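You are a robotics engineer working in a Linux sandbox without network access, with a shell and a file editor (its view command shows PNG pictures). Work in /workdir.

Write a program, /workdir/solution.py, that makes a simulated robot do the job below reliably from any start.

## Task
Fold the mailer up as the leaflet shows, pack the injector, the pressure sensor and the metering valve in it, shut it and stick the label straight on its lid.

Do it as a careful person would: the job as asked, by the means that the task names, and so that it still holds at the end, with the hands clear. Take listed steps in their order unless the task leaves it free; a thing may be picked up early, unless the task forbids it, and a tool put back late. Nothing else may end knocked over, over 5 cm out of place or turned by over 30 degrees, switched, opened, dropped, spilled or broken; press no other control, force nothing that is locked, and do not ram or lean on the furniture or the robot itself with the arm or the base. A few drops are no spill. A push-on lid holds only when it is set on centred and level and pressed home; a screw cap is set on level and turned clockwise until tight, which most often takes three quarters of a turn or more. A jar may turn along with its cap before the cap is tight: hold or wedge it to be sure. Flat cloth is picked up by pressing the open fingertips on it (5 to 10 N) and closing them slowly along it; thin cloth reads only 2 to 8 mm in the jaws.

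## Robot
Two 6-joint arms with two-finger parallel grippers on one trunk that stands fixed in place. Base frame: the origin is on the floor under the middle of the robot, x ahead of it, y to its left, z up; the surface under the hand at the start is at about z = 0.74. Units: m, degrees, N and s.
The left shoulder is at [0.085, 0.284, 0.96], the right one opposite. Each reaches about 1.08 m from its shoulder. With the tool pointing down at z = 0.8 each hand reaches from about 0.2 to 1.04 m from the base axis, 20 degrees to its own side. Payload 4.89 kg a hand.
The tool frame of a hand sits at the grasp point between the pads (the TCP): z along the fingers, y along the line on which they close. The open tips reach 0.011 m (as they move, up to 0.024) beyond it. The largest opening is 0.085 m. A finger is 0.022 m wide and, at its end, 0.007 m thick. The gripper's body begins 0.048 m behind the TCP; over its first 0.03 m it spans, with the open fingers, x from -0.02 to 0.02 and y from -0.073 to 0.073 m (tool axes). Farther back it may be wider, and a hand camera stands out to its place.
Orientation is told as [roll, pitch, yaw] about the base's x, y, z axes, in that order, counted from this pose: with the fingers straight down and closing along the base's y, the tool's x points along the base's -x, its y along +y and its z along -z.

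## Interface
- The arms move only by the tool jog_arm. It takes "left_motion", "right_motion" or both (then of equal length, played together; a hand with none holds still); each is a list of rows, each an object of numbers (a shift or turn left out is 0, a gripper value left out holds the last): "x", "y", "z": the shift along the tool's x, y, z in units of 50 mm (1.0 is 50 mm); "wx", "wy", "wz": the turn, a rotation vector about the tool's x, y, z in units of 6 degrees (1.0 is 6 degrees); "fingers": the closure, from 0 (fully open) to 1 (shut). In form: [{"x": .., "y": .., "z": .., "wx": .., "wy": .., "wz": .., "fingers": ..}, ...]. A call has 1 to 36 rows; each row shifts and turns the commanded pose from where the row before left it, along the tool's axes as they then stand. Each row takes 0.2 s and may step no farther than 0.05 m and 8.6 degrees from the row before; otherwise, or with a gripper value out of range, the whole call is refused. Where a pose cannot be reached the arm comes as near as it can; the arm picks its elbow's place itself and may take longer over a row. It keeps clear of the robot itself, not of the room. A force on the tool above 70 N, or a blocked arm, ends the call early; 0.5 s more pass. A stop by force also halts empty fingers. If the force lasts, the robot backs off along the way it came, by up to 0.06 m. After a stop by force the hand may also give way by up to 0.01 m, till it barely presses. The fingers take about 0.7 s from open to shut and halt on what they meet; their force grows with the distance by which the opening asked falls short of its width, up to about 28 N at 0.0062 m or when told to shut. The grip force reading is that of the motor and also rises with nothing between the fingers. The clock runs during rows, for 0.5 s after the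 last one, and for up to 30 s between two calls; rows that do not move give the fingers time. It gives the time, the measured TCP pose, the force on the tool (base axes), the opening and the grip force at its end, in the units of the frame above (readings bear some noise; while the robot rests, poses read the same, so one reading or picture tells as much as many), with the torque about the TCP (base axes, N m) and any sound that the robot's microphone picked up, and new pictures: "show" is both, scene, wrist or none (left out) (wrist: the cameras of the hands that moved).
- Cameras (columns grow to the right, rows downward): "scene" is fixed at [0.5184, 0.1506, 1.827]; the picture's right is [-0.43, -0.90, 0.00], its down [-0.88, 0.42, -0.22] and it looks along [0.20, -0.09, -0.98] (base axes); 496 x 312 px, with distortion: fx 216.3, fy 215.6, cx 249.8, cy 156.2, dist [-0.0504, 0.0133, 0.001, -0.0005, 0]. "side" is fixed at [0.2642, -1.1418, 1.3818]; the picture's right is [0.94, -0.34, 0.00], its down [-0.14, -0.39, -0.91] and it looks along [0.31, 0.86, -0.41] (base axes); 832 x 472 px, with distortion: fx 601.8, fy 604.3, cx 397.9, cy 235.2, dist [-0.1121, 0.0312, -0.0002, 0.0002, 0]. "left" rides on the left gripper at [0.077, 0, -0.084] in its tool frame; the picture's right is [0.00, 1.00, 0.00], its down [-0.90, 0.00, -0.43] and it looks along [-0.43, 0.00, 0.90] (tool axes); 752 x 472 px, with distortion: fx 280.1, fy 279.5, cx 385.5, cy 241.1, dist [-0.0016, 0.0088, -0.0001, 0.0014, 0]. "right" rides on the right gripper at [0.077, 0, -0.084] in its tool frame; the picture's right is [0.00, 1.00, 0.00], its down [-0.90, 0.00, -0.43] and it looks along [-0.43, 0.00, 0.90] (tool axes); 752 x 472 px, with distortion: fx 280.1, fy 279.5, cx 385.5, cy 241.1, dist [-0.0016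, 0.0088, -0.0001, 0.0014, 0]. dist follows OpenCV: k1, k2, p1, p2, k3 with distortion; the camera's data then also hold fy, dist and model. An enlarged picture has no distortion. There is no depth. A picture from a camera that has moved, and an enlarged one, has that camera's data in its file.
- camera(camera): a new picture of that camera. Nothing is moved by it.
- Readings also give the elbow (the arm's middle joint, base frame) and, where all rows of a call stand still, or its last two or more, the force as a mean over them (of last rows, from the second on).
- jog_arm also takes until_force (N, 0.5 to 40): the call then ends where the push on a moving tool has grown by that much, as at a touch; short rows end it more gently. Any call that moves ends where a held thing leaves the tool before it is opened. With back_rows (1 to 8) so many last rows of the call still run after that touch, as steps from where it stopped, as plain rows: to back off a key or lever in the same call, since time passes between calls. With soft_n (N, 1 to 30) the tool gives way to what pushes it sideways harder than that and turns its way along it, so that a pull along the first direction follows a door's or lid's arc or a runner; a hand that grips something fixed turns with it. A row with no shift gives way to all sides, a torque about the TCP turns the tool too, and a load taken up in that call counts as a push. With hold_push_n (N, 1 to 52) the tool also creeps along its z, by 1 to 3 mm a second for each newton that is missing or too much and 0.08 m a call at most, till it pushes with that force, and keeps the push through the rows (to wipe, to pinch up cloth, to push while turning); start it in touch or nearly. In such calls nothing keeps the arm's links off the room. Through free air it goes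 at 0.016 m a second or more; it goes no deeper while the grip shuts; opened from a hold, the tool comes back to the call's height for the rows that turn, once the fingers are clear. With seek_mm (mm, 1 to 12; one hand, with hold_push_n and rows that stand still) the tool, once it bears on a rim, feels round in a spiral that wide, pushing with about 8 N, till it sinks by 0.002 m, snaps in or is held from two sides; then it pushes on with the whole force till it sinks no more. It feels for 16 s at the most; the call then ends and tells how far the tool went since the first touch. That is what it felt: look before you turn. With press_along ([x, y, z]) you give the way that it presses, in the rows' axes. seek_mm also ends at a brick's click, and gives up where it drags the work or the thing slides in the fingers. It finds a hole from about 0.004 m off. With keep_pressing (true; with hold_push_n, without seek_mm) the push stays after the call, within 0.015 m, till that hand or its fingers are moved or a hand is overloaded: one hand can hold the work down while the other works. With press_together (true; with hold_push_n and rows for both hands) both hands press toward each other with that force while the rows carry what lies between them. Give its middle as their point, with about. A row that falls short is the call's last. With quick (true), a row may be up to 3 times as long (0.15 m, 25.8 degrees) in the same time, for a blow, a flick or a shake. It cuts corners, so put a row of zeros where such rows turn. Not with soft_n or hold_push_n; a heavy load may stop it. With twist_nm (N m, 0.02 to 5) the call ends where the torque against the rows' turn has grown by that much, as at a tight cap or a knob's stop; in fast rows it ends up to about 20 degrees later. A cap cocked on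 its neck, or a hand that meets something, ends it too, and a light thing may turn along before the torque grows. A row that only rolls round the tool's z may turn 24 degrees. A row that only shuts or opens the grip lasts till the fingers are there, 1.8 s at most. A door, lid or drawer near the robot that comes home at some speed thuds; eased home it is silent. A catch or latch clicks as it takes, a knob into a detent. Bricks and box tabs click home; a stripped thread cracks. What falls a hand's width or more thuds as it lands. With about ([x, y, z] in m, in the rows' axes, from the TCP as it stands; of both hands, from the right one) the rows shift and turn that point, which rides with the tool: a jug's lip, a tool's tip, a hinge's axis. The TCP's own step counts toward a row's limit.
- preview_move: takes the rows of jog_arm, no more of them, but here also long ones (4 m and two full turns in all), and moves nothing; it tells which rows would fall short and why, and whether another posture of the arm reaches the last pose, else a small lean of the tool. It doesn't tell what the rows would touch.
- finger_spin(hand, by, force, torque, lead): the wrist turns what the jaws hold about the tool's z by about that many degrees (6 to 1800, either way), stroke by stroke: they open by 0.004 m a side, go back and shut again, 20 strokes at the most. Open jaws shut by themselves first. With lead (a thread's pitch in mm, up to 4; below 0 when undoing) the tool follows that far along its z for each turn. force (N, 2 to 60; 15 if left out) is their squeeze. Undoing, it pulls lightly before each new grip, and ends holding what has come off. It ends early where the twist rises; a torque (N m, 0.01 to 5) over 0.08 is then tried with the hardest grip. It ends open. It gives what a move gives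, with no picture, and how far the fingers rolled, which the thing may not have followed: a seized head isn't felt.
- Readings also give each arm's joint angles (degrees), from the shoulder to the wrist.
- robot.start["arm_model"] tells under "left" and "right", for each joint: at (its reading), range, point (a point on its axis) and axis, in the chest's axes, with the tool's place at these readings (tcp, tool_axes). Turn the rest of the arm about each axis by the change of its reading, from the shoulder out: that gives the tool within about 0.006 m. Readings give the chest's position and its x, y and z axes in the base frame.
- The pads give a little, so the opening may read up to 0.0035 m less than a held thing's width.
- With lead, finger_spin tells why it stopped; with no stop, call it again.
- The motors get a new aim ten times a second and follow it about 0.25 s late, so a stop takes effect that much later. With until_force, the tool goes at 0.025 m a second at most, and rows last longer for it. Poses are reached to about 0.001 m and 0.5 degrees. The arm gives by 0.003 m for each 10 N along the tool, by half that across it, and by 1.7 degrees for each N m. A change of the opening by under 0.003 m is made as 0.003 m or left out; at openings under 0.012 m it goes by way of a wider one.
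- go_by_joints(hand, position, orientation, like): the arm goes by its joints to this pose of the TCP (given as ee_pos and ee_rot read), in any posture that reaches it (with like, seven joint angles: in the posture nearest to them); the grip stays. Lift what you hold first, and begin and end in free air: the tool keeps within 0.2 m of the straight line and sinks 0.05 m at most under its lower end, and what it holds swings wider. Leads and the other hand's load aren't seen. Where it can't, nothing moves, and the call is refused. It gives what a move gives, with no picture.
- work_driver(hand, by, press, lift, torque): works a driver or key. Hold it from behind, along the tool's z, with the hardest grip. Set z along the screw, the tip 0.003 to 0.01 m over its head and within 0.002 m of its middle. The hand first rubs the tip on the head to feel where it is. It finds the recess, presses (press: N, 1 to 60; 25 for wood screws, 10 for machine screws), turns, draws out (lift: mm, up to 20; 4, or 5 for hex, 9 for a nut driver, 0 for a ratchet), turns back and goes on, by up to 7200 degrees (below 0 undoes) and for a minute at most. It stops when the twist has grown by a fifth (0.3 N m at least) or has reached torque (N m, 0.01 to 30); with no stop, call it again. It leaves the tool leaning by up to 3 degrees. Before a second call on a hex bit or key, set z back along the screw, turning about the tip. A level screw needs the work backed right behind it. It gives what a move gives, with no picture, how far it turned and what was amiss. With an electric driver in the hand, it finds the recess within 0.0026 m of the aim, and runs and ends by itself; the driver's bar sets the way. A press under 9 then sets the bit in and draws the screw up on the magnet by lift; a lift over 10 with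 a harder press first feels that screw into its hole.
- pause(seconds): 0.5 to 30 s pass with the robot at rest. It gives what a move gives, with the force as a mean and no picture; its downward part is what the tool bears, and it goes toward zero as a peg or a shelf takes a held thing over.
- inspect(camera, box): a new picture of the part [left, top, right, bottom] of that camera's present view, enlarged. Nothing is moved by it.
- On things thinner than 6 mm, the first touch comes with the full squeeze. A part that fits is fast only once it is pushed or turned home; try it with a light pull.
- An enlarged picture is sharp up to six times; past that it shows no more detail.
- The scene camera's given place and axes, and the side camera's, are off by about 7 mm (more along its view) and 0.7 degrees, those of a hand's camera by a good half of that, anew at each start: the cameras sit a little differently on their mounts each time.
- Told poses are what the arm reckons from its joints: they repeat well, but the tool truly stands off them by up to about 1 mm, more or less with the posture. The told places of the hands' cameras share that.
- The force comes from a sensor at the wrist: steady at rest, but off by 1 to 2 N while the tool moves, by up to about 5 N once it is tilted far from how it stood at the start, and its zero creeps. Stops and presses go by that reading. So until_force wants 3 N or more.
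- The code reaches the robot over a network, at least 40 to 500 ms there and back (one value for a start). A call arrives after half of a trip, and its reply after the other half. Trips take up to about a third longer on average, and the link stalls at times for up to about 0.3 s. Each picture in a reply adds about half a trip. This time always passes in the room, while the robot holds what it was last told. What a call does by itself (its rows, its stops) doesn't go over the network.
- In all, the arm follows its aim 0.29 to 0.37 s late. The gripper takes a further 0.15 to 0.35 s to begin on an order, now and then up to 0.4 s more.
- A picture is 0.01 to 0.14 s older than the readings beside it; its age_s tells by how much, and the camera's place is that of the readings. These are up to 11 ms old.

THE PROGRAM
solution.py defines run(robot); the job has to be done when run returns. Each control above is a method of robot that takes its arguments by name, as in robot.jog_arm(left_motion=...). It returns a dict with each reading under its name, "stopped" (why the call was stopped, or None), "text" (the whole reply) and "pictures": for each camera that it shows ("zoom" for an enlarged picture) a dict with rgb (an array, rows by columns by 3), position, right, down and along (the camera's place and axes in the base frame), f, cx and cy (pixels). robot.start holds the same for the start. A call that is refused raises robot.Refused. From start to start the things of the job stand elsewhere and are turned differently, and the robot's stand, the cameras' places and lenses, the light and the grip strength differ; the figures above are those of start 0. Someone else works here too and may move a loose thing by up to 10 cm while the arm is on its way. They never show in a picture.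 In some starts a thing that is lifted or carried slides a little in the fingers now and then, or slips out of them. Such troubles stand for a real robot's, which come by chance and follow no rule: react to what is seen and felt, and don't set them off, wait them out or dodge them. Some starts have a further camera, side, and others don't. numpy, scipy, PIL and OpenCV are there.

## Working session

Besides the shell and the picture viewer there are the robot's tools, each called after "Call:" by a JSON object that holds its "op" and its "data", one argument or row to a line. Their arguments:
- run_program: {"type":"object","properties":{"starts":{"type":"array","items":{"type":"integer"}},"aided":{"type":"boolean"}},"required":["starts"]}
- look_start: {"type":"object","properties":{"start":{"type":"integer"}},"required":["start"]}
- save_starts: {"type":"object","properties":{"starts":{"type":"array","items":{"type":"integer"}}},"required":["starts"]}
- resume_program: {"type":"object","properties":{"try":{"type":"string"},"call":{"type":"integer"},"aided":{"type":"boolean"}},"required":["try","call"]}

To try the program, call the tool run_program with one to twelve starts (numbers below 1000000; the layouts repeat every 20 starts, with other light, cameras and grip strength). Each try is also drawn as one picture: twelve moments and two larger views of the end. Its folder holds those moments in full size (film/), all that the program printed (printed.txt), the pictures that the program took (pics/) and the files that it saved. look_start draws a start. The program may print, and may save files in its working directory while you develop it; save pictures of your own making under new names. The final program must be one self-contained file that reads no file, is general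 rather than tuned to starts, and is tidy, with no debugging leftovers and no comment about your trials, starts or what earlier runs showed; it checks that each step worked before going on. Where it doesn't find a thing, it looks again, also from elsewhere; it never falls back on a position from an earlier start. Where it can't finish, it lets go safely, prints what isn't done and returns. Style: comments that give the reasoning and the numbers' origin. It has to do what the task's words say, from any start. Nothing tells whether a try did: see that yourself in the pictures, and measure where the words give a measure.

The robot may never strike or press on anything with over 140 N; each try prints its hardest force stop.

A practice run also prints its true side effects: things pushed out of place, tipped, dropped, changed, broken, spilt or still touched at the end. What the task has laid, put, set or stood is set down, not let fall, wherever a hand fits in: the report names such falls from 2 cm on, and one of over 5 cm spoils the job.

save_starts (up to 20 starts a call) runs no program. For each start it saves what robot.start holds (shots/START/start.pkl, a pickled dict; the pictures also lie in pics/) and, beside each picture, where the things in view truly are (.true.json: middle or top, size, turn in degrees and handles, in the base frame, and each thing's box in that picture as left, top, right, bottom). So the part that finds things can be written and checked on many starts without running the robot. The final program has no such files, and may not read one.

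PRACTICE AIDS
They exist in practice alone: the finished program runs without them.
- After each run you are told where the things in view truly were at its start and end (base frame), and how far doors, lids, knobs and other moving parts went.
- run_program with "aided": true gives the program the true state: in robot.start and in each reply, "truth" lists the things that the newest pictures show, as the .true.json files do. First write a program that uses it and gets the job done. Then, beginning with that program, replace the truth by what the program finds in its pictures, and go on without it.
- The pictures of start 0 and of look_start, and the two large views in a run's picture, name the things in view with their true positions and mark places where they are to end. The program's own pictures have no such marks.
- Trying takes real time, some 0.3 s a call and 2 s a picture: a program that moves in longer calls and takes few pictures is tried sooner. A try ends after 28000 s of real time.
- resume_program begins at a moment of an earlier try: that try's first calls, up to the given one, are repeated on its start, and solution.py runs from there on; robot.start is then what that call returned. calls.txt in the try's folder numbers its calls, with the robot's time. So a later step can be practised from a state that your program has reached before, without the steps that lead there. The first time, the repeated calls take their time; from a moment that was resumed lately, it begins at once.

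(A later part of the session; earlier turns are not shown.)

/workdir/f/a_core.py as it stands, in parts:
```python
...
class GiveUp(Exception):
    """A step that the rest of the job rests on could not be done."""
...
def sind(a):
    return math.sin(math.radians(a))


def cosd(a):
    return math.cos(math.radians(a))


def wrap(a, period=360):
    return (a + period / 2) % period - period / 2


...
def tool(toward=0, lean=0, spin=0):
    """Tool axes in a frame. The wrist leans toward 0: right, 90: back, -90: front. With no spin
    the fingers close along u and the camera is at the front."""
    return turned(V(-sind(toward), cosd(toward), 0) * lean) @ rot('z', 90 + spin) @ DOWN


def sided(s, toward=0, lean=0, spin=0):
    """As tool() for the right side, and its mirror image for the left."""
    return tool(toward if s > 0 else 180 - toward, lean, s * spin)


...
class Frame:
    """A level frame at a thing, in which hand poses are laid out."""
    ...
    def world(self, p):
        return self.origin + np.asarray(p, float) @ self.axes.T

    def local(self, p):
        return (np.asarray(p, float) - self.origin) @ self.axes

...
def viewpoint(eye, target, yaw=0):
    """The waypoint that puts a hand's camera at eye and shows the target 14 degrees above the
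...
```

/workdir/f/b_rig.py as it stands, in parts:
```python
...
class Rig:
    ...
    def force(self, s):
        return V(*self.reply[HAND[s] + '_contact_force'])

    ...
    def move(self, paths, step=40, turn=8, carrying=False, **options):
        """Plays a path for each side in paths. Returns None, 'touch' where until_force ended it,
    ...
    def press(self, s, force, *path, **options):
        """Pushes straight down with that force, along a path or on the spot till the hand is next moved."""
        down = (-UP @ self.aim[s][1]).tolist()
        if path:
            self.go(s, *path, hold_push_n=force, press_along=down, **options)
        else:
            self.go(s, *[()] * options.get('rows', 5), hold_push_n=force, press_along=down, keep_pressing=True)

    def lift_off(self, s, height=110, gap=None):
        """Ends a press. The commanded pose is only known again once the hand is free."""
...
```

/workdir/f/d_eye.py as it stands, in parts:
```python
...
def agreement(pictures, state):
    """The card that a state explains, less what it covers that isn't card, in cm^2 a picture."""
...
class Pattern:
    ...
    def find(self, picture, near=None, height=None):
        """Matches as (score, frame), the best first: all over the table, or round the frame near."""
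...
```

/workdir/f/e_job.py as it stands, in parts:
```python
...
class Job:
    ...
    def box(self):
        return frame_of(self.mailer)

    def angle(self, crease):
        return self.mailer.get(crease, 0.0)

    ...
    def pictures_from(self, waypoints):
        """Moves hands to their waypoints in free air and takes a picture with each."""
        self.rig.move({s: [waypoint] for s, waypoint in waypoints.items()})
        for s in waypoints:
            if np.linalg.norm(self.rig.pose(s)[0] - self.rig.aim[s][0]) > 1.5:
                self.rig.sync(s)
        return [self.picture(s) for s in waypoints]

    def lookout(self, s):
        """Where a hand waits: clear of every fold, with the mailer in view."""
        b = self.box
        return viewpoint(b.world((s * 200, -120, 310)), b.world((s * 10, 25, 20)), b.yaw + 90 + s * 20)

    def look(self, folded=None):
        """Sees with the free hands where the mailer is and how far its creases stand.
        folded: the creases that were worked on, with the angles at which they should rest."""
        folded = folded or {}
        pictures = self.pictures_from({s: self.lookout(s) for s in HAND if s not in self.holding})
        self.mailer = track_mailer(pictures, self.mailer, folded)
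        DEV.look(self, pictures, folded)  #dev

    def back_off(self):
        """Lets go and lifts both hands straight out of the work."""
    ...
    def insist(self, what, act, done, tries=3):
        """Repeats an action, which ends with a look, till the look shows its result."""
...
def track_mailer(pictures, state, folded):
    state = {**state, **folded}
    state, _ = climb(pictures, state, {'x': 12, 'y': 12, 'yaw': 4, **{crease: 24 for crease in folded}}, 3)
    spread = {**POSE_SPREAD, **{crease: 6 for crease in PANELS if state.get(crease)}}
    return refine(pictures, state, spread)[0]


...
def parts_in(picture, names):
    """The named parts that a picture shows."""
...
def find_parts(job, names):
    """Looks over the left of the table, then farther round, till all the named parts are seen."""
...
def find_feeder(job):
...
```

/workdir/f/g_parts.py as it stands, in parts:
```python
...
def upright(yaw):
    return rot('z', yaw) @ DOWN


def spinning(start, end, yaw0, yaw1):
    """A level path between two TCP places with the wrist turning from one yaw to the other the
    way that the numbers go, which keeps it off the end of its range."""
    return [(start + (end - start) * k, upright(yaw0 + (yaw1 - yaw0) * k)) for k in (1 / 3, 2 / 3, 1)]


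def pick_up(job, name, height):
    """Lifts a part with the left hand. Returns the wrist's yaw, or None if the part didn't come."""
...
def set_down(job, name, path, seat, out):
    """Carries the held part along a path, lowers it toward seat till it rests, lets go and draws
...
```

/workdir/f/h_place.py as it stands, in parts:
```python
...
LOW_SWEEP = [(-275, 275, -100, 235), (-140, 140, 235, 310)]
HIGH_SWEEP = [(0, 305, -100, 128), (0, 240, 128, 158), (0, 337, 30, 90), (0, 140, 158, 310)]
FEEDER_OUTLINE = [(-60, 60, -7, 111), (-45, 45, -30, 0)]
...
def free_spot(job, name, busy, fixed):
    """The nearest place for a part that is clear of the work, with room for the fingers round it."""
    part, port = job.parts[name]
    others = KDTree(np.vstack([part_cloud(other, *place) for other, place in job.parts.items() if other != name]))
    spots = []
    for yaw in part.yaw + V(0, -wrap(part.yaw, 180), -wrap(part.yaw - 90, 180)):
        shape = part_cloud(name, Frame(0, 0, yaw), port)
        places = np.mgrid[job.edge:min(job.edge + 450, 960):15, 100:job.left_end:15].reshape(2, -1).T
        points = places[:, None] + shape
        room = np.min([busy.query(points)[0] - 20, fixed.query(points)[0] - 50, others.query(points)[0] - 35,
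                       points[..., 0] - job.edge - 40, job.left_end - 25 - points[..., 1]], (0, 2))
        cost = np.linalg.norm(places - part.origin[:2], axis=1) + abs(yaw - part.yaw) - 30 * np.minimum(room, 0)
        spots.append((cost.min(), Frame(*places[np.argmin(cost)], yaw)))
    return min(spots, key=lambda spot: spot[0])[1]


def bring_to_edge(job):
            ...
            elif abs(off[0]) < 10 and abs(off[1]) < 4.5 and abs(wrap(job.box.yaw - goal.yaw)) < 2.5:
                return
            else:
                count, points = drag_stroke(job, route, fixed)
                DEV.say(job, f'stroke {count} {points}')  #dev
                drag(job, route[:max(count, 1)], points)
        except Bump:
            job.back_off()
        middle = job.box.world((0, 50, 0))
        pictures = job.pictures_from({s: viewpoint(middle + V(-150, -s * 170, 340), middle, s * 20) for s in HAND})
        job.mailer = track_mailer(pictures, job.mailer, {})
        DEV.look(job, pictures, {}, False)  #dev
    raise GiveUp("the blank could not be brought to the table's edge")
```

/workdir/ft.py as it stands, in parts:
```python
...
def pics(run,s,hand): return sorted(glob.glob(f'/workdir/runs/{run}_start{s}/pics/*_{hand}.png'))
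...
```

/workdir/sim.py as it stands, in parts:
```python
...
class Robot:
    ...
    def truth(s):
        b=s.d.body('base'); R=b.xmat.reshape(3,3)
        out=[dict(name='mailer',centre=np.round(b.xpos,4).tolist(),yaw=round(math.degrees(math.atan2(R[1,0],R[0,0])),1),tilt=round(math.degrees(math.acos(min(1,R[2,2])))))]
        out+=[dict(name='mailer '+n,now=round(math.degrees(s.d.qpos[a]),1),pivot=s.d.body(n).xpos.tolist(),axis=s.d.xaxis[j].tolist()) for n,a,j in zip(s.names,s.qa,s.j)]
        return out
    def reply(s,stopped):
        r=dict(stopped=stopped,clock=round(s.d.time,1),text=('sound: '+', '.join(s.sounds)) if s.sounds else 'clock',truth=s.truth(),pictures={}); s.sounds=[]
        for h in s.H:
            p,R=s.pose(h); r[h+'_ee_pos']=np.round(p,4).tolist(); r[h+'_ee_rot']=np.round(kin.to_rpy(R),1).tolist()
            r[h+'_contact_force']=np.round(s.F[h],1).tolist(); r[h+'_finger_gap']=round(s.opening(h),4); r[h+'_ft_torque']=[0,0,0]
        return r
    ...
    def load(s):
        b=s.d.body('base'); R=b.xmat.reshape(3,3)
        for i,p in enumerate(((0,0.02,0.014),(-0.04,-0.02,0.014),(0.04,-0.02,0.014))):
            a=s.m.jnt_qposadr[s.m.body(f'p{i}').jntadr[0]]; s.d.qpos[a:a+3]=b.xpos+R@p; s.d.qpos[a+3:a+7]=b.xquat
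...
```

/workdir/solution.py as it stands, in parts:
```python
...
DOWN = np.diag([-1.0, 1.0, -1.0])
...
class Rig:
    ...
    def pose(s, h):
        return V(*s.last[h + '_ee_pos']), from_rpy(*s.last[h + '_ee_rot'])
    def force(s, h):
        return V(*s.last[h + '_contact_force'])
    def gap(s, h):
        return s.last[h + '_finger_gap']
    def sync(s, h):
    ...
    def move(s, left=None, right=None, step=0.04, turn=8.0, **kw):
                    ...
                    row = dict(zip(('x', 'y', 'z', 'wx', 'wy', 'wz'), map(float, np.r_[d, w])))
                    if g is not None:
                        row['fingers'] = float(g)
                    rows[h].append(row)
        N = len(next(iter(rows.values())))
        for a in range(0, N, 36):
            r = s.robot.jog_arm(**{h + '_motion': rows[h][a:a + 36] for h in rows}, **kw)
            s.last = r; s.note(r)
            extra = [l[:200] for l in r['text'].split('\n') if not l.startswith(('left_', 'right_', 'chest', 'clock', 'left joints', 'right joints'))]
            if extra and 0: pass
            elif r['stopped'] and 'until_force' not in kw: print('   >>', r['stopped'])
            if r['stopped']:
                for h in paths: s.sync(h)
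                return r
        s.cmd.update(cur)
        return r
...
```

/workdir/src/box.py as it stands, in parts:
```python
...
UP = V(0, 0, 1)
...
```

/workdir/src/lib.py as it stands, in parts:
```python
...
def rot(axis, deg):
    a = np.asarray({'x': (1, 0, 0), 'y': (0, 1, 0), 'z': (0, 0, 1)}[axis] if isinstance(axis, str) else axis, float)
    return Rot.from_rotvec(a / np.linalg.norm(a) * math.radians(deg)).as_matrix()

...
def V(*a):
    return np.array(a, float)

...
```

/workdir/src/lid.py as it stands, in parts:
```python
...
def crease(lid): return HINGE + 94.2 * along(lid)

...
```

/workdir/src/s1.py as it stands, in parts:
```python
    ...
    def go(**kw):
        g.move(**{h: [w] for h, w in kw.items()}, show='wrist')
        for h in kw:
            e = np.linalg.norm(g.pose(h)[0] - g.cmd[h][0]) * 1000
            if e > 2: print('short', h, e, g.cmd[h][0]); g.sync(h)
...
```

```bash
cd /workdir && cat > f/i_fold.py <<'E'


# ---------------------------------------------------------------- holding the mailer down
# Folding a crease takes 3 to 25 N and the mailer weighs next to nothing, so one hand always holds it.

def astride(job, s, u, v=18, lean=10, force=40):
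    """Two open fingertips on the floor, far enough apart to keep the mailer from turning."""
    at = lambda z: job.box.at((u, v, z), tool(-90, lean), OPEN, on=UP)
    job.rig.go(s, at(110 if lean < 45 else 25), at(8))
    job.rig.go(s, at(-4), step=4)
    job.rig.press(s, force)


def flat_side(s, lean, spin):
    """The side of the shut fingers toward an end wall, the wrist tipped forward off the lid."""
    return rot('x', 14) @ sided(s, 0, lean, spin)


def pin(job, s):
    """The shut fingers on the floor at one end, once the walls leave no room for open ones."""
    b = job.box
    at = lambda z: b.at((s * 72, 4, z), flat_side(s, 0, 90), on=UP)
    job.rig.go(s, b.at((s * 95, -30, 130), tool(-90, 20)), at(100), at(10))
    job.rig.go(s, at(-4), step=4)
    job.rig.press(s, 40)


def brace(job, s):
    """A fingertip on the upper edge of each ear at one end. Closing them pulls both long walls upright."""
    b, rig = job.box, job.rig

    def at(wall, down):
        lean = np.clip((wall - 69) * 0.45, 0, 10)
        # The spot on the ear lies 42.8 up its wall and 31 in from it.
        v, z = HALF_WIDTH + 42.8 * cosd(wall) - 31 * sind(wall), CARD / 2 + 42.8 * sind(wall) + 31 * cosd(wall)
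        return b.at((s * WALL_LENGTH, 0.4 * lean, z - down), tool(-90, lean, 90 * s), 2 * (v - PAD_THICKNESS))

    rig.go(s, at(56, -70), at(56, -6))
    rig.go(s, at(56, 13), step=4)
    rig.go(s, *[at(wall, 13) for wall in (62, 68, 74, 80, 86, 91, 96)], (), (), (), ())
    rig.go(s, at(93, 12), (), ())
    job.mailer.update({'front wall': 90, 'back wall': 90})


def steady(job, s):
    """The shut fingers on top of an end roll, clear of the lid."""
    b, axes = job.box, sided(s, 0, 20, 90)
    job.rig.go(s, b.at((s * 150, -10, 170), axes), b.at((s * 115, 0, 85), axes), b.at((s * 104, 0, 62), axes))
    job.rig.go(s, b.at((s * 104, 0, 51), axes), step=4)
    job.rig.press(s, 25)


def let_go(job, folded=None):
    if job.holding:
        for s in job.holding:
            job.rig.lift_off(s, 125)
        job.holding.clear()
        job.look(folded)


def take_hold(job, s, way, *where):
    """Holds the mailer in one of these ways, and looks whether it still lay where the hand came down."""
    for _ in range(4):
        if job.holding.get(s) == (way, *where):
            return
        let_go(job)
        before = job.box
        way(job, s, *where)
        job.holding[s] = (way, *where)
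        job.look()
        if np.linalg.norm(before.local(job.box.origin)) > 14:
            let_go(job)
    raise GiveUp('the mailer could not be held')


def slide(job, s, overhang):
    """The holding hand drags the mailer till the middle of its base is that far behind the table's edge."""
    by = job.edge + overhang - job.mailer['x']
    job.rig.press(s, 40, (job.rig.aim[s][0] + V(by, 0, 0),), step=6)
    job.mailer['x'] += by
    let_go(job)


# ---------------------------------------------------------------- the long walls and their ears
# A crease springs back to 0.55 of how far it was bent, less 5 degrees. So the walls are bent as far
# as their flat ears allow and the ears right over, and they rest at about 60 and 90 degrees.

def long_wall(side, angle, height, u):
    """A point on the outside of the back (+1) or front (-1) wall, and that face's normal."""
    up, normal = V(0, side * cosd(angle), sind(angle)), V(0, side * sind(angle), -cosd(angle))
    return V(u, side * HALF_WIDTH, CARD / 2) + height * up + CARD / 2 * normal, normal


def edge_at(job, u):
    """The v at which the table's edge passes under the mailer."""
    b = job.box
    return (job.edge - b.world((u, 0, 0))[0]) / b.axes[0, 1]


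def raise_back_wall(job):
    """Pressing on the overhang tips the blank about the table's edge, so that a left finger gets
    under the tuck flap. It lifts lid and wall as one, then pushes the wall itself over."""
    b, rig, edge = job.box, job.rig, edge_at(job, -20)
    scooping, pushing = tool(180, 52), tool(160, 50, 4)

    def tipping(angle, off=0):
        normal = V(0, -sind(angle), cosd(angle))
        p = V(-20, edge, 0) + (edge + 78) * V(0, -cosd(angle), -sind(angle)) + (CARD + off) * normal
        return b.at(p, tool(-90, 40), on=normal)

    def scoop(u, z):
        return b.at((u, 211, z), scooping, OPEN, on=UP, finger=-UP)

    def lift(angle, height=163, axes=scooping):
        p, normal = long_wall(1, angle, height, -72)
        return b.at(p + normal * 16 * cosd(angle), axes, OPEN, on=normal, finger=-UP)

    def push(angle, height=42, u=-70):
        p, normal = long_wall(1, angle, height, u)
        return b.at(p, pushing, on=normal)

    rig.move({1: [tipping(0, 110), tipping(0, 10)], -1: [scoop(-115, 110), scoop(-115, 3)]})
    rig.go(1, *map(tipping, range(0, 13, 3)))
    rig.go(-1, scoop(-72, 3))
    rig.go(1, *map(tipping, range(9, -1, -3)), tipping(0, 20))
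    astride(job, 1, -20, 0, 58, 28)
    rig.go(-1, *map(lift, range(15, 76, 15)), lift(90, 163, pushing), lift(92, 95, pushing), (None, None, 0))
    rig.go(-1, *map(push, (94, 105, 120, 130, 140, 146)))
    rig.go(-1, *map(push, (130, 110, 90, 72, 66)), push(66, 55, -175), b.at((-175, -10, 130), sided(-1, 0, 35)))
    rig.lift_off(1, 60)
    job.look({'back wall': 65})


def raise_front_wall(job):
    """The right fingers come up from under the overhang."""
    take_hold(job, -1, astride, -60)
    b, rig = job.box, job.rig

    def push(angle, lean=55, height=40):
        p, normal = long_wall(-1, angle, height, 20)
        return b.at(p, tool(-90, lean), on=normal)

    rig.go(1, *[b.at(p, tool(-90, 55)) for p in ((60, -150, 70), (20, -135, -25), (20, -86, -25))],
           *map(push, range(0, 81, 20)), push(100, 45), push(120, 35), push(135, 30, 42), push(146, 30, 44))
    rig.go(1, *[push(angle, 30, 42) for angle in (125, 100, 75)], b.at((20, -95, 70), tool(-90, 30)), b.at((120, -110, 150), tool()))
    job.look({'front wall': 66})


def fold_ears(job, s):
    """The shut fingers sweep each ear round its crease. The wall gives way inward as they do."""
    take_hold(job, -s, astride, -60 if s > 0 else 100)
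    b, rig = job.box, job.rig

    def at(side, wall, fold, toward, lean, off=0):
        hinge, normal = long_wall(side, wall, 14, s * WALL_LENGTH)
        out, face = V(s, 0, 0) * cosd(fold) - normal * sind(fold), V(s, 0, 0) * sind(fold) + normal * cosd(fold)
        return b.at(hinge - CARD / 2 * normal + 32 * out + (CARD / 2 + off) * face, sided(s, toward, lean), on=face)

    rig.go(s, *[b.at(p, sided(s, -70, 28)) for p in ((s * 135, -105, 90), (s * 134, -80, 15))],
           *[at(-1, *step) for step in ((78, 10, -70, 28), (78, 40, -45, 30), (76, 70, -20, 30), (74, 100, 0, 28),
                                        (71, 130, 10, 18), (67, 155, 20, 8), (62, 175, 0, 0))])
    rig.go(s, at(-1, 76, 150, 0, 0, 8), b.at((s * 70, -15, 75), tool()))
    rig.go(s, *[b.at(p, sided(s, 10, 48)) for p in ((s * 170, 0, 75), (s * 170, 88, 40), (s * 132, 84, 16))],
           *[at(1, *step) for step in ((76, 10, 10, 48), (76, 40, 5, 46), (74, 70, -10, 40), (72, 100, -30, 30),
                                       (69, 130, -50, 20), (65, 155, -70, 15), (60, 175, -70, 15))])
    rig.go(s, at(1, 74, 150, -70, 15, 8), b.at((s * 70, 10, 85), sided(s, -70, 15)))
    job.look({f'{HAND[s]} front ear': 89, f'{HAND[s]} back ear': 89, 'front wall': 56, 'back wall': 57})


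# ---------------------------------------------------------------- the end walls

def end_flap(s, outer, bend, reach, v):
    """A point on the outside of an inner end wall and that face's normal, with the outer wall raised
    by outer and the two creases above it bent by bend together."""
    toward = lambda angle: V(s * cosd(angle), 0, sind(angle))
    normal = -toward(outer + bend + 90)
    return (V(s * HALF_LENGTH, v, CARD / 2) + OUTER_WALL * toward(outer) + WALL_TOP * toward(outer + bend / 2)
            + reach * toward(outer + bend) + CARD / 2 * normal), normal


def raise_end_wall(job, s):
    """From under its overhanging corner. It then rests at about 50 degrees, with room behind it."""
    # The right hand is still astride the right ears when the left wall is raised.
    spot = 100 if s < 0 else -35
    take_hold(job, -s, astride, spot)
    if not -26 < edge_at(job, s * 192) < -7:
        slide(job, -s, job.mailer['x'] - job.edge + edge_at(job, s * 192) + OVERHANG)
        take_hold(job, -s, astride, spot)
    b, rig, u, v = job.box, job.rig, s * 192, edge_at(job, s * 192) - 12

    def at(outer, bend, reach, v, toward, lean, off=0):
        p, normal = end_flap(s, outer, bend, reach, v)
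        return b.at(p + off * normal, sided(s, toward, lean), on=normal)

    rig.go(s, *[b.at(p, sided(s, -90, 58)) for p in ((u, -120, 110), (u, -100, -20), (u, v, -20), (u, v, 0), (u - s * 2, v - 2, 20))],
           at(35, 0, 30, -26, -80, 58), at(50, 0, 30, -28, -60, 56), at(65, 0, 32, -26, -40, 50),
           at(80, 0, 36, -14, -20, 42), at(97, 10, 38, 0, 0, 32), at(104, 25, 38, 0, 0, 25))
    rig.go(s, at(90, 10, 38, 0, 0, 35), at(70, 0, 38, 0, 0, 48), at(50, 0, 42, 0, 0, 55, 5), b.at((s * 190, -30, 150), sided(s, 0, 30)))
    job.look({f'{HAND[s]} outer wall': 50})


def roll_over(job, s):
    """Pushes the outer wall up and the inner wall over the ears and down between the long walls."""
    b = job.box

    def at(outer, bend, reach, lean):
        p, normal = end_flap(s, outer, bend, reach, -2)
        return b.at(p, flat_side(s, lean, -90 * s), on=normal)

    job.rig.go(s, b.at((s * 228, -20, 140), flat_side(s, 30, -90 * s)), b.at((s * 222, -2, 36), flat_side(s, 42, -90 * s)),
               at(32, 4, 36, 42), at(45, 6, 34, 44), at(60, 3, 34, 44), at(75, 6, 38, 42), at(90, 12, 42, 36), at(92, 45, 44, 28))
    job.rig.go(s, at(91, 70, 43, 18), at(91, 90, 41, 8))
    job.rig.go(s, at(91, 110, 38, 2), at(90, 135, 34, 0))


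def latch(job, s, braced):
    """The inner wall's tab scrapes along the floor to its slot. A finger that drags downward meanwhile
    jams it, so each push starts a little above where the fingertip is. Once the foot is home the
    wall is dragged down into the slot, and its top is pressed till it clicks."""
    b, rig = job.box, job.rig
    at = lambda u, z, lean=0: b.at((s * (u - PAD_HALF_WIDTH), -2, z), flat_side(s, lean, -90 * s))
    here = lambda: b.local(rig.tip(s))[::2] * (s, 1) + (PAD_HALF_WIDTH, 0)
    aim = 84
    rig.go(s, at(69, 24, -3), at(69, 12, -7), at(aim, 13, -7), step=5)
    for _ in range(8):
        was, z = here()
        aim += 6.5 if aim < 95 else 2.5
        rig.go(s, at(aim, min(z + 1.5, 17), -7), step=4)
        if -s * rig.force(s) @ b.axes[:, 0] > 11 and 94 < here()[0] < was + 1:
            break
    if braced:
        rig.press(-s, 14, rows=8)    # a hard brace pinches the wall between the long ones
    u, z = here()
    rig.go(s, at(u + 4, z, -7), at(u + 4, z - 13, -7), (), step=3)
    u, z = here()
    rig.go(s, at(u - 7, z + 2, -7), at(u - 14, z + 6), at(u - 14, 70))    # back first: friction would lift it out again
    top = lambda z: b.at((s * 98, 0.12 * max(0, 56 - z), z), flat_side(s, 0, -90 * s), on=UP)
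    rig.go(s, top(68), top(56), top(38), step=8)
    rig.go(s, top(56), top(75), b.at((s * 130, -25, 130), flat_side(s, 10, -90 * s)))


def roll_in(job, s):
    """The inner wall only passes between upright long walls. For the first roll the other hand
    braces them; that roll then holds them for the second."""
    braced = s > 0
    if job.mailer['x'] < job.edge + 60:
        take_hold(job, -1, astride, -35)
        slide(job, -1, 80)    # all of the floor has to be borne by the table
    take_hold(job, -s, brace if braced else pin)
    roll_over(job, s)
    if braced:
        job.rig.press(-s, 44)
    latch(job, s, braced)
    rolled = {f'{HAND[s]} outer wall': 90, f'{HAND[s]} wall top': 94, f'{HAND[s]} inner wall': 85}
    job.look(rolled)
    if braced:
        let_go(job, {**rolled, 'front wall': 89, 'back wall': 89})


def fold_tray(job):
    pass
E
cat > f/j_lid.py <<'E'


# ---------------------------------------------------------------- the lid

HINGE = V(0, HALF_WIDTH, CARD / 2 + WALL_HEIGHT)


def along(angle):
    """The direction of a panel that leans forward from upright by that angle."""
    return V(0, -sind(angle), cosd(angle))


def brim(lid):
    return HINGE + LID_WIDTH * along(lid)


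def fold_wing(job, s):
    """Turns the wing in loosely held, as far as the wrist can; then pinches it flat against the lid,
    from where it springs back to a right angle."""
    take_hold(job, -s, pin)
    b, rig, root = job.box, job.rig, HINGE + V(s * LID_LENGTH, 0, 52)

    def held(fold, gap=6, out=0):
        return b.at(root + (20 + out) * V(s * cosd(fold), -sind(fold), 0), sided(s, -fold, 55, 90 - fold), gap)

    def over(u, front, back):
        """One finger that far in front of the lid, and the other that far (negative: behind it)."""
        return b.at(root + V(s * u, -(front + back) / 2, -3), sided(s, 0, 55, 90), front - back)

    rig.go(s, b.at((s * 185, 30, 190), sided(s, 0, 40, 90), 40), held(0, 40, 45), held(0, 40), held(0), (), ())
    rig.go(s, *map(held, range(8, 121, 8)))
    rig.go(s, held(105), held(90), held(75, 12), held(62, 24), held(62, 24, 42))
    rig.go(s, over(55, 26, -16), over(20, 26, -16), over(2, 25, -16), over(-5, 23, -4), over(-32, 21, -3))
    rig.go(s, over(-30, 5, -2), (), (), ())
    rig.go(s, over(-30, 24, -8), over(-5, 26, -12), over(20, 26, -12), over(70, 26, -12))
    job.look({f'{HAND[s]} lid wing': 93})


def fold_tuck_flap(job):
    """Turns the flap in while tipping the lid back, which also leaves the box open for packing."""
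    take_hold(job, -1, pin)
    b, rig = job.box, job.rig

    def held(lid, fold, gap=7, out=0):
        return b.at(brim(lid) + V(25, 0, 0) + (20 + out) * along(lid + fold), rot('x', lid + fold) @ tool(0, 20, 90), gap)

    lid, fold = job.angle('lid'), job.angle('tuck flap')
    if abs(lid) < 8 and fold < 15:
        lid = fold = 0
    rig.go(1, b.at((110, -20, 215), tool(0, 20, 90), 40), held(lid, fold, 40, 50), held(lid, fold, 40), held(lid, fold), (), ())
    rig.go(1, *[held(*step) for step in np.linspace((lid, fold), (-50, 138), 13)[1:]])
    rig.go(1, held(-58, 128), held(-66, 115), held(-74, 100))
    rig.go(1, held(-62, 90), held(-48, 80), held(-36, 72, 24), held(-34, 68, 24, 50))
    job.look({'tuck flap': 70, 'lid': -30})


def shut_lid(job):
    """The back finger brings the lid forward. Then the front finger bends the tuck flap in under it,
    so that its edge passes inside the front wall, and the lid is pushed down."""
    take_hold(job, -1, steady)
    b, rig = job.box, job.rig

    def on_lid(lid, below=20):
        return brim(lid) - below * along(max(lid, 0)) + CARD / 2 * along(lid - 90)

    def behind(p, lean, gap):
        """The inner edge of the back fingertip at p."""
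        return b.at(p + V(-5, 0, 1.5) + along(lean + 90) * gap / 2, rot('x', lean) @ tool(0, 8, 90), gap)

    def spanning(lid, fold):
        span = on_lid(lid) - brim(lid) - 27 * along(lid + fold) - CARD / 2 * along(lid + fold - 90)
        return behind(on_lid(lid), math.degrees(math.atan2(span[2], span[1])), np.linalg.norm(span))

    rig.go(1, b.at((40, 70, 225), tool(0, 8, 90), 80),
           *[behind(on_lid(*step), 0, 80) for step in ((-45, -60), (-45, 0), (-30, 12), (-15, 12), (0, 12), (15, 16), (30,), (42,), (50,))])
    rig.go(1, behind(on_lid(50), -8, 80), behind(on_lid(50), -8, 43), (), spanning(50, 70), spanning(50, 85))
    rig.go(1, spanning(50, 100), spanning(52, 112), spanning(56, 120), ())
    rig.go(1, spanning(62, 119), spanning(67, 116), spanning(70, 113))
    rig.go(1, behind(on_lid(72), 14, 46), *[behind(on_lid(lid), 6, 55) for lid in (80, 87, 94)])
    rig.go(1, behind(on_lid(90) + 70 * UP, 8, 55))
    job.look({'lid': 92, 'tuck flap': 88})


# ---------------------------------------------------------------- packing

# name: (u and v of the grip, forward lean of the hand, which keeps its knuckles off the lid).
# Valve and sensor lie along the back wall and the injector in front of them, its port forward.
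SEATS = {'metering valve': (43, 21, 17), 'pressure sensor': (-48, 22, 17), 'injector': (4, -6, -2)}


def in_box(job, name):
    return bool(np.all(abs(job.box.local(job.parts[name][0].origin)[:2]) < (88, 44)))


def pack_part(job, name):
    """Carries a part low over the table, and lifts it over the wall only when it gets there."""
    job.look()
    yaw = pick_up(job, name, 40)
    if yaw is None:
        return
    b, (part, port), (u, v, lean), width = job.box, job.parts[name], SEATS[name], GRIPS[name][1]
    last = wrap(yaw + b.yaw + (180 if port > 0 else 0) - part.yaw)
    axes = rot('x', lean) @ upright(last - b.yaw)
    put = lambda z: b.at(V(port * u, v, CARD + 11) + (z - 6) * along(lean), axes, width)[:2]
    beside = lambda z: b.at((-215, -10, z), upright(last - b.yaw), width)[0]
    path = spinning(job.rig.aim[-1][0], beside(40), yaw, last) + [(beside(75),), put(70), put(14)]
    if set_down(job, name, path, put(-3), put(75)):
        job.rig.go(-1, b.at((-130, -20, 140), axes, width)[:2])
        picture, = job.pictures_from({-1: viewpoint(b.world((0, -35, 330)), b.world((0, 0, 0)), b.yaw + 90)})
        seen = parts_in(picture, [name])
        job.parts.update(seen)
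        if not seen:
            find_parts(job, [name])


# ---------------------------------------------------------------- the label
# Half of it sticks out of the feeder. It peels off with 2 to 3 N if it is lifted by the very corner;
# held nearer its middle it clings hard enough to lift the feeder.

LABEL_GRIP, LABEL_TOOL = V(43, -14.5, 2.1), tool(-90, 65, 90)
LID_TOP = 54.5


def label_grip(frame, shift=(0, 0, 0), gap=0):
    return frame.at(LABEL_GRIP + shift, LABEL_TOOL, gap)


def see_label(job):
    """From close by, for the corner has to be met within a few mm."""
    for _ in range(3):
        was = job.label
        picture, = job.pictures_from({1: viewpoint(was.world((0, -110, 215)), was.origin, was.yaw + 90)})
        matches = FEEDER.find(picture, was)
        if matches[0][0] < 0.42:
            find_feeder(job)
            continue
        score, job.label = LABEL.find(picture, matches[0][1])[0]
        DEV.part('label', score, (job.label, 1))  #dev
        if np.linalg.norm(job.label.origin - was.origin) < 15:
            return
    raise GiveUp('the label was not found')


def take_label(job):
    see_label(job)
    f, rig = job.label, job.rig
    rig.go(1, f.at((43, -90, 110), tool(-90, 30, 90), 30), label_grip(f, (0, -45, 25), 30), label_grip(f, gap=30))
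    rig.go(1, label_grip(f), (), (), ())
    rig.go(1, label_grip(f, (0, 0, 10)), step=2)
    rig.go(1, label_grip(f, (0, 0, 40)), label_grip(f, (0, -30, 70)), step=10)


def stick_label(job):
    """It only sticks where it is pressed, and it clings to the finger under it: the left hand presses
    it down before the right one draws out, and then dabs it all over."""
    let_go(job)
    take_label(job)
    b, rig = job.box, job.rig
    spot = Frame(*b.world((20, 0, 0))[:2], b.yaw, LID_TOP)    # as on the leaflet
    dab = lambda u, v, z: spot.at((u, v, z), sided(-1, 0, 12, 90), on=UP)
    rig.go(1, label_grip(spot, (0, -10, 80)), label_grip(spot, (0, 0, 35)), step=20)
    picture, = job.pictures_from({-1: viewpoint(spot.world((-130, 10, 240)), spot.origin, b.yaw + 60)})
    rig.go(1, label_grip(spot, (0, 4, 19)), label_grip(spot, (0, 1, 7)), step=4)
    picture = job.picture(-1)
    rig.go(-1, spot.at((-90, 0, 110), sided(-1, 0, 25)), dab(-50, 14, 70), dab(-9, 14, 30), dab(-9, 14, 4))
    rig.go(-1, dab(-9, 14, -8), (), step=3)
    rig.go(1, (None, None, 8), (), ())
    rig.go(1, label_grip(spot, (0, -11, 7))[:2], label_grip(spot, (0, -25, 12))[:2], step=1.5)
    rig.go(1, label_grip(spot, (0, -50, 60))[:2], b.at((150, -90, 170), tool(-90, 30, 60), 8), job.lookout(1))
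    rig.go(-1, dab(-9, 14, 10))
    for v in (20, 0, -20):
        rig.go(-1, *[point for u in (-34, -11, 11, 34) for point in (dab(u, v, 10), dab(u, v, -4), (), dab(u, v, 10))], step=20)
    rig.go(-1, dab(34, -20, 70))
    picture, = job.pictures_from({-1: viewpoint(spot.world((0, -30, 260)), spot.origin, b.yaw + 90)})
    score, label = LABEL.find(picture, spot, LID_TOP)[0]
    DEV.part('label', score, (label, 1))  #dev
    job.look()
E
cat > f/z_run.py <<'E'


# ---------------------------------------------------------------- the job

def folding(act, *side, **least):
    """A step that repeats an action till the creases named stand at the given angles at least."""
    def step(job):
        prefix = HAND[side[0]] + ' ' if side else ''
        job.insist(act.__name__, lambda: act(job, *side), lambda: all(job.angle(prefix + crease.replace('_', ' ')) > angle for crease, angle in least.items()))
    return step


def packing(name):
    def step(job):
        let_go(job)
        job.insist(name, lambda: pack_part(job, name), lambda: in_box(job, name), 5)
    return step


STEPS = [
    ('find everything', survey),
    ("bring the blank to the table's edge", bring_to_edge),
    ('raise the back wall', folding(raise_back_wall, back_wall=45)),
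    ('raise the front wall', folding(raise_front_wall, front_wall=45)),
    ('fold in the right ears', folding(fold_ears, 1, front_ear=60, back_ear=60)),
    ('fold in the left ears', folding(fold_ears, -1, front_ear=60, back_ear=60)),
    ('raise the left end wall', folding(raise_end_wall, -1, outer_wall=32)),
    ('raise the right end wall', folding(raise_end_wall, 1, outer_wall=32)),
    ('roll in the right end wall', folding(roll_in, 1, outer_wall=84, wall_top=84, inner_wall=75)),
    ('roll in the left end wall', folding(roll_in, -1, outer_wall=84, wall_top=84, inner_wall=75)),
    ('fold in the left wing', folding(fold_wing, -1, lid_wing=78)),
    ('fold in the right wing', folding(fold_wing, 1, lid_wing=78)),
    ('fold in the tuck flap', folding(fold_tuck_flap, tuck_flap=50)),
    *[(f'pack the {name}', packing(name)) for name in SEATS],
    ('shut the lid', folding(shut_lid, lid=85)),
    ('stick on the label', stick_label)]


def run(robot):
    job = Job(robot)
    for i, (what, step) in enumerate(STEPS):
        if DEV.skip(job, i, what): continue  #dev
        try:
            step(job)
        except (GiveUp, Bump, robot.Refused) as why:
            job.back_off()
            print(f'Not done ({why}): ' + '; '.join(what for what, _ in STEPS[i:]))
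            return
    print('Done.')
E
sed -i '/^def fold_tray/,$d' f/i_fold.py && sed -i -e :a -e '/^\n*$/{$d;N;ba' -e '}' f/i_fold.py; tail -3 f/i_fold.py; cat runs/050_start0/calls.txt | head -12; cat src/s1.py | head -30; ls runs/050_start0 runs/050_start0/pics | head -30
```

```text
    job.look(rolled)
    if braced:
        let_go(job, {**rolled, 'front wall': 89, 'back wall': 89})
1 0.1 s camera
2 2.6 s jog_arm
3 5.3 s jog_arm
4 9.2 s jog_arm
5 11.8 s jog_arm
6 15.1 s jog_arm
7 16.4 s jog_arm
8 18.3 s jog_arm
9 21.8 s jog_arm
10 24.9 s jog_arm
11 25.9 s jog_arm
12 28.7 s jog_arm
def unit(a): return a / np.linalg.norm(a)
def view(cam, target, yaw=0, high=14):
    d = unit(np.asarray(target, float) - cam); r = rot('z', yaw) @ V(0, 1, 0); r = unit(r - d * (r @ d))
    z = cosd(high - 25.5) * d + sind(high - 25.5) * np.cross(d, r)
    R = np.c_[np.cross(r, z), r, z]
    return cam - R @ V(0.077, 0, -0.084), R, 0
def run(robot):
    g = Rig(robot)
    g.note(robot.camera(camera='scene'))
    def go(**kw):
        g.move(**{h: [w] for h, w in kw.items()}, show='wrist')
        for h in kw:
            e = np.linalg.norm(g.pose(h)[0] - g.cmd[h][0]) * 1000
            if e > 2: print('short', h, e, g.cmd[h][0]); g.sync(h)
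    go(left=view(V(0.44, 0.20, 1.22), (0.68, 0.14, 0.74)), right=view(V(0.44, -0.20, 1.22), (0.68, -0.16, 0.74)))
    b = truth_frame(g); c = b.world((0, 50, 0))
    go(left=view(c + V(0.02, 0.24, 0.38), c, -65), right=view(c + V(0.02, -0.24, 0.38), c, 65))
    go(left=view(c + V(-0.16, 0.13, 0.36), c, 45), right=view(c + V(-0.16, -0.13, 0.36), c, -45))
    T = dict(g.truth)
    L = V(*T['label']['centre'])
    go(left=view(V(0.66, 0.28, 1.10), (0.73, 0.28, 0.74)), right=view(L + V(-0.10, 0.0, 0.22), L, T['label']['yaw'] + 90))
    for n in ('injector', 'pressure sensor', 'metering valve'):
        t = T[n]; turn = (2 * t['yaw'] + 180) % 360 / 2 - 90
        go(left=(V(t['centre'][0], t['centre'][1], 0.83), rot('z', turn) @ DOWN, 1 - 55 / 85))
    y = L[1] + 0.02
    W = lambda x, z: (V(x, y, z), DOWN, 1)
    g.move(left=[(V(0.6, 0.3, 1.0), DOWN)], right=[W(0.44, 0.95), W(0.44, 0.752)])
    g.move(right=[W(0.60, 0.752)], step=0.005, until_force=4)
    x = g.pose('right')[0][0]
    g.move(right=[W(x - 0.008, 0.752)])
runs/050_start0:
calls.txt
film
film.png
pics
printed.txt
solution.py
truth.pkl

runs/050_start0/pics:
000_left.json
000_left.png
000_right.json
000_right.png
000_scene.json
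000_scene.png
000_side.json
000_side.png
001_scene.json
001_scene.png
002_left.json
002_left.png
002_right.json
002_right.png
003_left.json
003_left.png
003_right.json
003_right.png
005_left.json
005_left.png
```

```bash
cd /workdir && cat > devhooks.py <<'E'
import pickle, sys, base64, time
class Dev:
    def __init__(s):
        s.n = 0; s.truth = {}; s.fresh = set(); s.looks = []; s.pics = []; s.states = {}; s.f = None; s.clock = 0; s.started = False
    def out(s, text):
        if s.f is None: s.f = open('log.txt', 'w')
        s.f.write(text + '\n'); s.f.flush()
    def wrap(s, job):
        robot, dev = job.robot, s
        class R:
            start, Refused = robot.start, robot.Refused
            def __getattr__(_, k):
                def call(**kw):
                    try: r = getattr(robot, k)(**kw)
                    except robot.Refused as e:
                        dev.out(f'REFUSED {k} {e}'); raise
                    dev.n += 1; dev.clock = r.get('clock', dev.clock); dev.note(r); return r
                return call
        job.robot = job.rig.robot = R(); s.note(robot.start)
    def note(s, r):
        s.now = {t['name']: t for t in r.get('truth') or []}
        s.truth.update(s.now); s.fresh |= set(s.now)
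    def skip(s, job, i, what):
        if not s.started:
            s.started = True; s.wrap(job)
            if RESUME:
                st = pickle.loads(base64.b64decode(RESUME)); s.first = st.pop('step'); s.n = st.pop('call')
                job.rig.aim = st.pop('aim'); job.rig.clicks = st.pop('clicks')
                job.mailer, job.mounts, job.edge, job.left_end = st['mailer'], st['mounts'], st['edge'], st['left_end']
                job.parts = {n: (Frame(*f), p) for n, (f, p) in st['parts'].items()}
                job.label, job.leaflet = Frame(*st['label']), Frame(*st['leaflet'])
                job.holding = {k: (globals()[v[0]], *v[1:]) for k, v in st['holding'].items()}
            else: s.first = 0
        if i < s.first or i > LAST: return True
        s.out(f'=== step {i} {what} call {s.n} t={s.clock:.0f}')
        if i:
            F = lambda f: (float(f.origin[0]), float(f.origin[1]), float(f.yaw), float(f.origin[2]))
            s.states[i] = dict(step=i, call=s.n, aim=dict(job.rig.aim), clicks=job.rig.clicks, mailer=dict(job.mailer), mounts={k: v.copy() for k, v in job.mounts.items()}, edge=job.edge, left_end=job.left_end,
                               parts={n: (F(f), p) for n, (f, p) in job.parts.items()}, label=F(job.label), leaflet=F(job.leaflet), holding={k: (v[0].__name__, *v[1:]) for k, v in job.holding.items()})
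            pickle.dump(s.states, open('states.pkl', 'wb'))
        return False
    @staticmethod
    def short(n): return ''.join(w[0] for w in n.split()) if ' ' in n else n
    def angles(s):
        T = s.now
        a = ' '.join(f"{s.short(n[7:])}={t['now']:.0f}" for n, t in sorted(T.items()) if abs(t.get('now', 0)) > 1.5 and n.startswith('mailer'))
        m = T.get('mailer')
        return a + (f" ({m['centre'][0] * 1000:.0f} {m['centre'][1] * 1000:.0f} {m['yaw']:.0f} t{m['tilt']})" if m else '')
    def reply(s, rig, paths, options):
        fr = sys._getframe(2)
        while fr.f_code.co_name in ('go', 'press', 'move', 'lift_off', 'pictures_from', '<lambda>'): fr = fr.f_back
        r = rig.reply; hands = ''
        for h in (-1, 1):
            aim = paths[h][:36][-1][0] if h in paths else rig.aim[h][0]
            hands += f" {'LR'[h > 0] if h in paths else 'lr'[h > 0]}{np.round(rig.force(h)).astype(int).tolist()}e{np.linalg.norm(rig.pose(h)[0] - aim):.0f}g{rig.gap(h):.0f}".replace(', ', ',')
        extra = [l[:110] for l in r['text'].split('\n') if not l.startswith(('left_', 'right_', 'chest', 'clock', 'left joints', 'right joints', 'truth')) and l.strip()]
        s.out(f"{s.n} {fr.f_code.co_name}+{fr.f_lineno - fr.f_code.co_firstlineno} t{s.clock:.0f}{hands} {s.angles()} {extra if extra else ''}")
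    def picture(s, job, side, data):
        s.pics.append((s.n, side, job.rig.gap(side)))
        s.looks.append(dict(kind='picture', pic=s.pics[-1], truth=dict(s.now), mounts={k: v.copy() for k, v in job.mounts.items()}, by=sys._getframe(3).f_code.co_name))
    def true_state(s):
        st = {n[7:]: t['now'] for n, t in s.truth.items() if n.startswith('mailer ') and 'now' in t and n in s.fresh}
        if 'mailer' in s.fresh:
            m = s.truth['mailer']; st.update(x=m['centre'][0] * 1000, y=m['centre'][1] * 1000, yaw=m['yaw'])
        return st
    def before(s, job):
        s.prior = dict(job.mailer); s.fresh = set()
    def look(s, job, pictures, folded, *a):
        tr = s.true_state()
        s.looks.append(dict(kind='look', pics=s.pics[-len(pictures):], prior=getattr(s, 'prior', None), folded=folded, est=dict(job.mailer), truth=tr, mounts={k: v.copy() for k, v in job.mounts.items()}))
        pickle.dump(s.looks, open('looks.pkl', 'wb'))
        m = job.mailer
        err = {k: (wrap(m.get(k, 0) - v) if k == 'yaw' else m.get(k, 0) - v) for k, v in tr.items()}
        text = f"LOOK {[p[0] for p in s.pics[-len(pictures):]]} ({m['x']:.1f} {m['y']:.1f} {m['yaw']:.1f}) "
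        text += ('err ' + ' '.join(f'{s.short(k)}{e:+.1f}' for k, e in err.items() if k in ('x', 'y', 'yaw') or abs(e) > 4)) if tr else ' '.join(f'{s.short(k)}={v:.0f}' for k, v in m.items() if k not in ('x', 'y', 'yaw'))
        if OVERRIDE:
            bad = [k for k, e in err.items() if abs(e) > {'x': 2.5, 'y': 2.5, 'yaw': 1.5}.get(k, 4)]
            for k in bad: m[k] = tr[k]
            if set(bad) & {'x', 'y', 'yaw'}: text += ' OVERRIDE'
        s.out(text); s.fresh = set()
    def say(s, job, text): s.out('# ' + text)
    def part(s, name, score, found):
        f, port = found; t = s.truth.get(name); text = f'PART {name} {score:.2f} port {port} {f.origin[:2].round()} {f.yaw:.0f}'
        if t: text += f" truth {f.local(V(*t['centre']) * 1000)[:2].round(1)} {wrap(t['yaw'] - f.yaw):.0f} tilt {t['tilt']} z {t['centre'][2] * 1000 - 740:.0f}"
        s.out(text)
DEV = Dev()
E
cat > build.py <<'E'
"""build.py [final] [last=N] [over=0/1] [resume=RUN_startS:STEP]"""
import sys, glob, re, pickle, base64
o = dict(a.split('=') if '=' in a else (a, 1) for a in sys.argv[1:])
src = ''.join(open(f).read() for f in sorted(glob.glob('f/[a-z]_*.py')))
if 'final' in o:
    src = ''.join(l for l in src.splitlines(True) if not l.rstrip().endswith('#dev'))
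    assert 'DEV' not in src
else:
    res = ''
    if 'resume' in o:
        run, step = o['resume'].split(':'); st = pickle.load(open(f'runs/{run}/states.pkl', 'rb'))[int(step)]
        print('resume', run, 'call', st['call']); res = base64.b64encode(pickle.dumps(st)).decode()
    src += f"\n\nRESUME = {res!r}\nLAST = {o.get('last', 99)}\nOVERRIDE = {o.get('over', 0)}\n" + open('devhooks.py').read()
    if 'extra' in o: src += open(o['extra']).read()
compile(src, 'solution.py', 'exec'); open('solution.py', 'w').write(src); print(len(src.splitlines()), 'lines')
E
python3 - <<'E'
p='f/e_job.py'; s=open(p).read()
s=s.replace("""        folded = folded or {}
        pictures =""","""        folded = folded or {}
        DEV.before(self)  #dev
        pictures =""")
s=s.replace("""        return viewpoint(b.world((s * 200, -120, 310)), b.world((s * 10, 25, 20)), b.yaw + 90 + s * 20)
""","""        return viewpoint(b.world((s * 200, -120, 310)), b.world((s * 10, 25, 20)), b.yaw + 90 + s * 20)[:2]
""")
s=s.replace("""    state = {**state, **folded}
    state, _ = climb""","""    between = lambda k, creases: {c: state.get(c, 0) + k * (folded[c] - state.get(c, 0)) for c in creases}
    state = max(({**state, **between(k, folded)} for k in (1, 0.5, 0)), key=lambda guess: agreement(pictures, guess))
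    state, _ = climb""")
open(p,'w').write(s)
p='f/h_place.py'; s=open(p).read()
s=s.replace("""        middle = job.box.world((0, 50, 0))
""","""        middle = job.box.world((0, 50, 0))
        DEV.before(job)  #dev
""").replace("(0, 337, 30, 90)","(0, 337, 35, 100)")
open(p,'w').write(s)
E
cat > dry.py <<'E'
"""dry run of solution.py against a perfect dummy robot (no vision) to catch slips of the pen"""
import numpy as np, pickle, os
from scipy.spatial.transform import Rotation as Rot
os.makedirs('/tmp/dry',exist_ok=True); G={}; exec(open('solution.py').read(),G); os.chdir('/tmp/dry'); globals().update({k:G[k] for k in 'Frame V DOWN rot'.split()})
class Refused(Exception): pass
class Robot:
    Refused=Refused
    def __init__(s):
        s.start=pickle.load(open('/workdir/shots/14/start.pkl','rb')); s.P={h:(V(*s.start[h+'_ee_pos']),DOWN.copy()) for h in('left','right')}; s.g={'left':.085,'right':.085}; s.t=0; s.trace=[]
    def reply(s,stop=None):
        r=dict(stopped=stop,text='',clock=s.t)
        for h,(p,R) in s.P.items(): r.update({h+'_ee_pos':p.tolist(),h+'_ee_rot':Rot.from_matrix(R@DOWN.T).as_euler('xyz',degrees=True).tolist(),h+'_contact_force':[0,0,0],h+'_ft_torque':[0,0,0],h+'_finger_gap':s.g[h]})
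        return r
    def jog_arm(s,left_motion=None,right_motion=None,**kw):
        if left_motion and right_motion: assert len(left_motion)==len(right_motion)
        for h,rows in(('left',left_motion),('right',right_motion)):
            for w in rows or []:
                p,R=s.P[h]; d=V(w['x'],w['y'],w['z'])*.05; a=V(w['wx'],w['wy'],w['wz'])*6; assert np.linalg.norm(d)<=.05 and np.linalg.norm(a)<=8.6
                s.P[h]=(p+R@d,R@Rot.from_rotvec(a,degrees=True).as_matrix())
                if 'fingers' in w: s.g[h]=max(.085*(1-w['fingers']),.02 if s.fat else 0)
                s.trace.append((G['DEV'].n+1,h,*s.P[h]))
        s.t+=.2*len(left_motion or right_motion)+.7
        return s.reply()
    fat=0
    def camera(s,camera): return {**s.reply(),'pictures':s.start['pictures']}
import sys
E0,Y0=[float(a) for a in sys.argv[1:3]] or (500,-50)
def survey(job):
    job.mailer=dict(x=E0+15,y=Y0,yaw=-90); job.edge=E0; job.left_end=570; job.leaflet=Frame(E0+450,0,-90); job.label=Frame(E0+200,-400,-100,75.7); job.parts={n:(Frame(E0+100+80*i,350,-80),1) for i,n in enumerate(G['GRIPS'])}
G['STEPS'][0]=('survey',survey); G['track_mailer']=lambda p,s,f,*a:{**s,**f}
r=Robot()
def parts_in(pic,names):
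    job=sys._getframe(1).f_locals['job']; r.fat=sys._getframe(1).f_code.co_name=='pick_up'
    return {n:((job.box,1) if sys._getframe(1).f_code.co_name=='pack_part' else job.parts[n]) for n in names}
G['parts_in']=parts_in; G['see_label']=lambda job:None
G['run'](r); print('time',r.t,'calls',G['DEV'].n,'pics',len(G['DEV'].pics)); pickle.dump(r.trace,open('/tmp/dry/trace.pkl','wb'))
E
python3 build.py over=1 && python3 dry.py && grep -c . /tmp/dry/log.txt && sed -n 1,40p kin.py
```

```text
1581 linesTraceback (most recent call last):
  File "/workdir/dry.py", line 36, in <module>
    G['run'](r); print('time',r.t,'calls',G['DEV'].n,'pics',len(G['DEV'].pics)); pickle.dump(r.trace,open('/tmp/dry/trace.pkl','wb'))
    ~~~~~~~~^^^
  File "<string>", line 1485, in run
  File "<string>", line 1450, in step
  File "<string>", line 663, in insist
  File "<string>", line 1450, in <lambda>
  File "<string>", line 1138, in raise_back_wall
  File "<string>", line 643, in look
  File "<string>", line 631, in pictures_from
  File "<string>", line 623, in picture
  File "<string>", line 293, in __init__
ValueError: The truth value of an array with more than one element is ambiguous. Use a.any() or a.all()
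```

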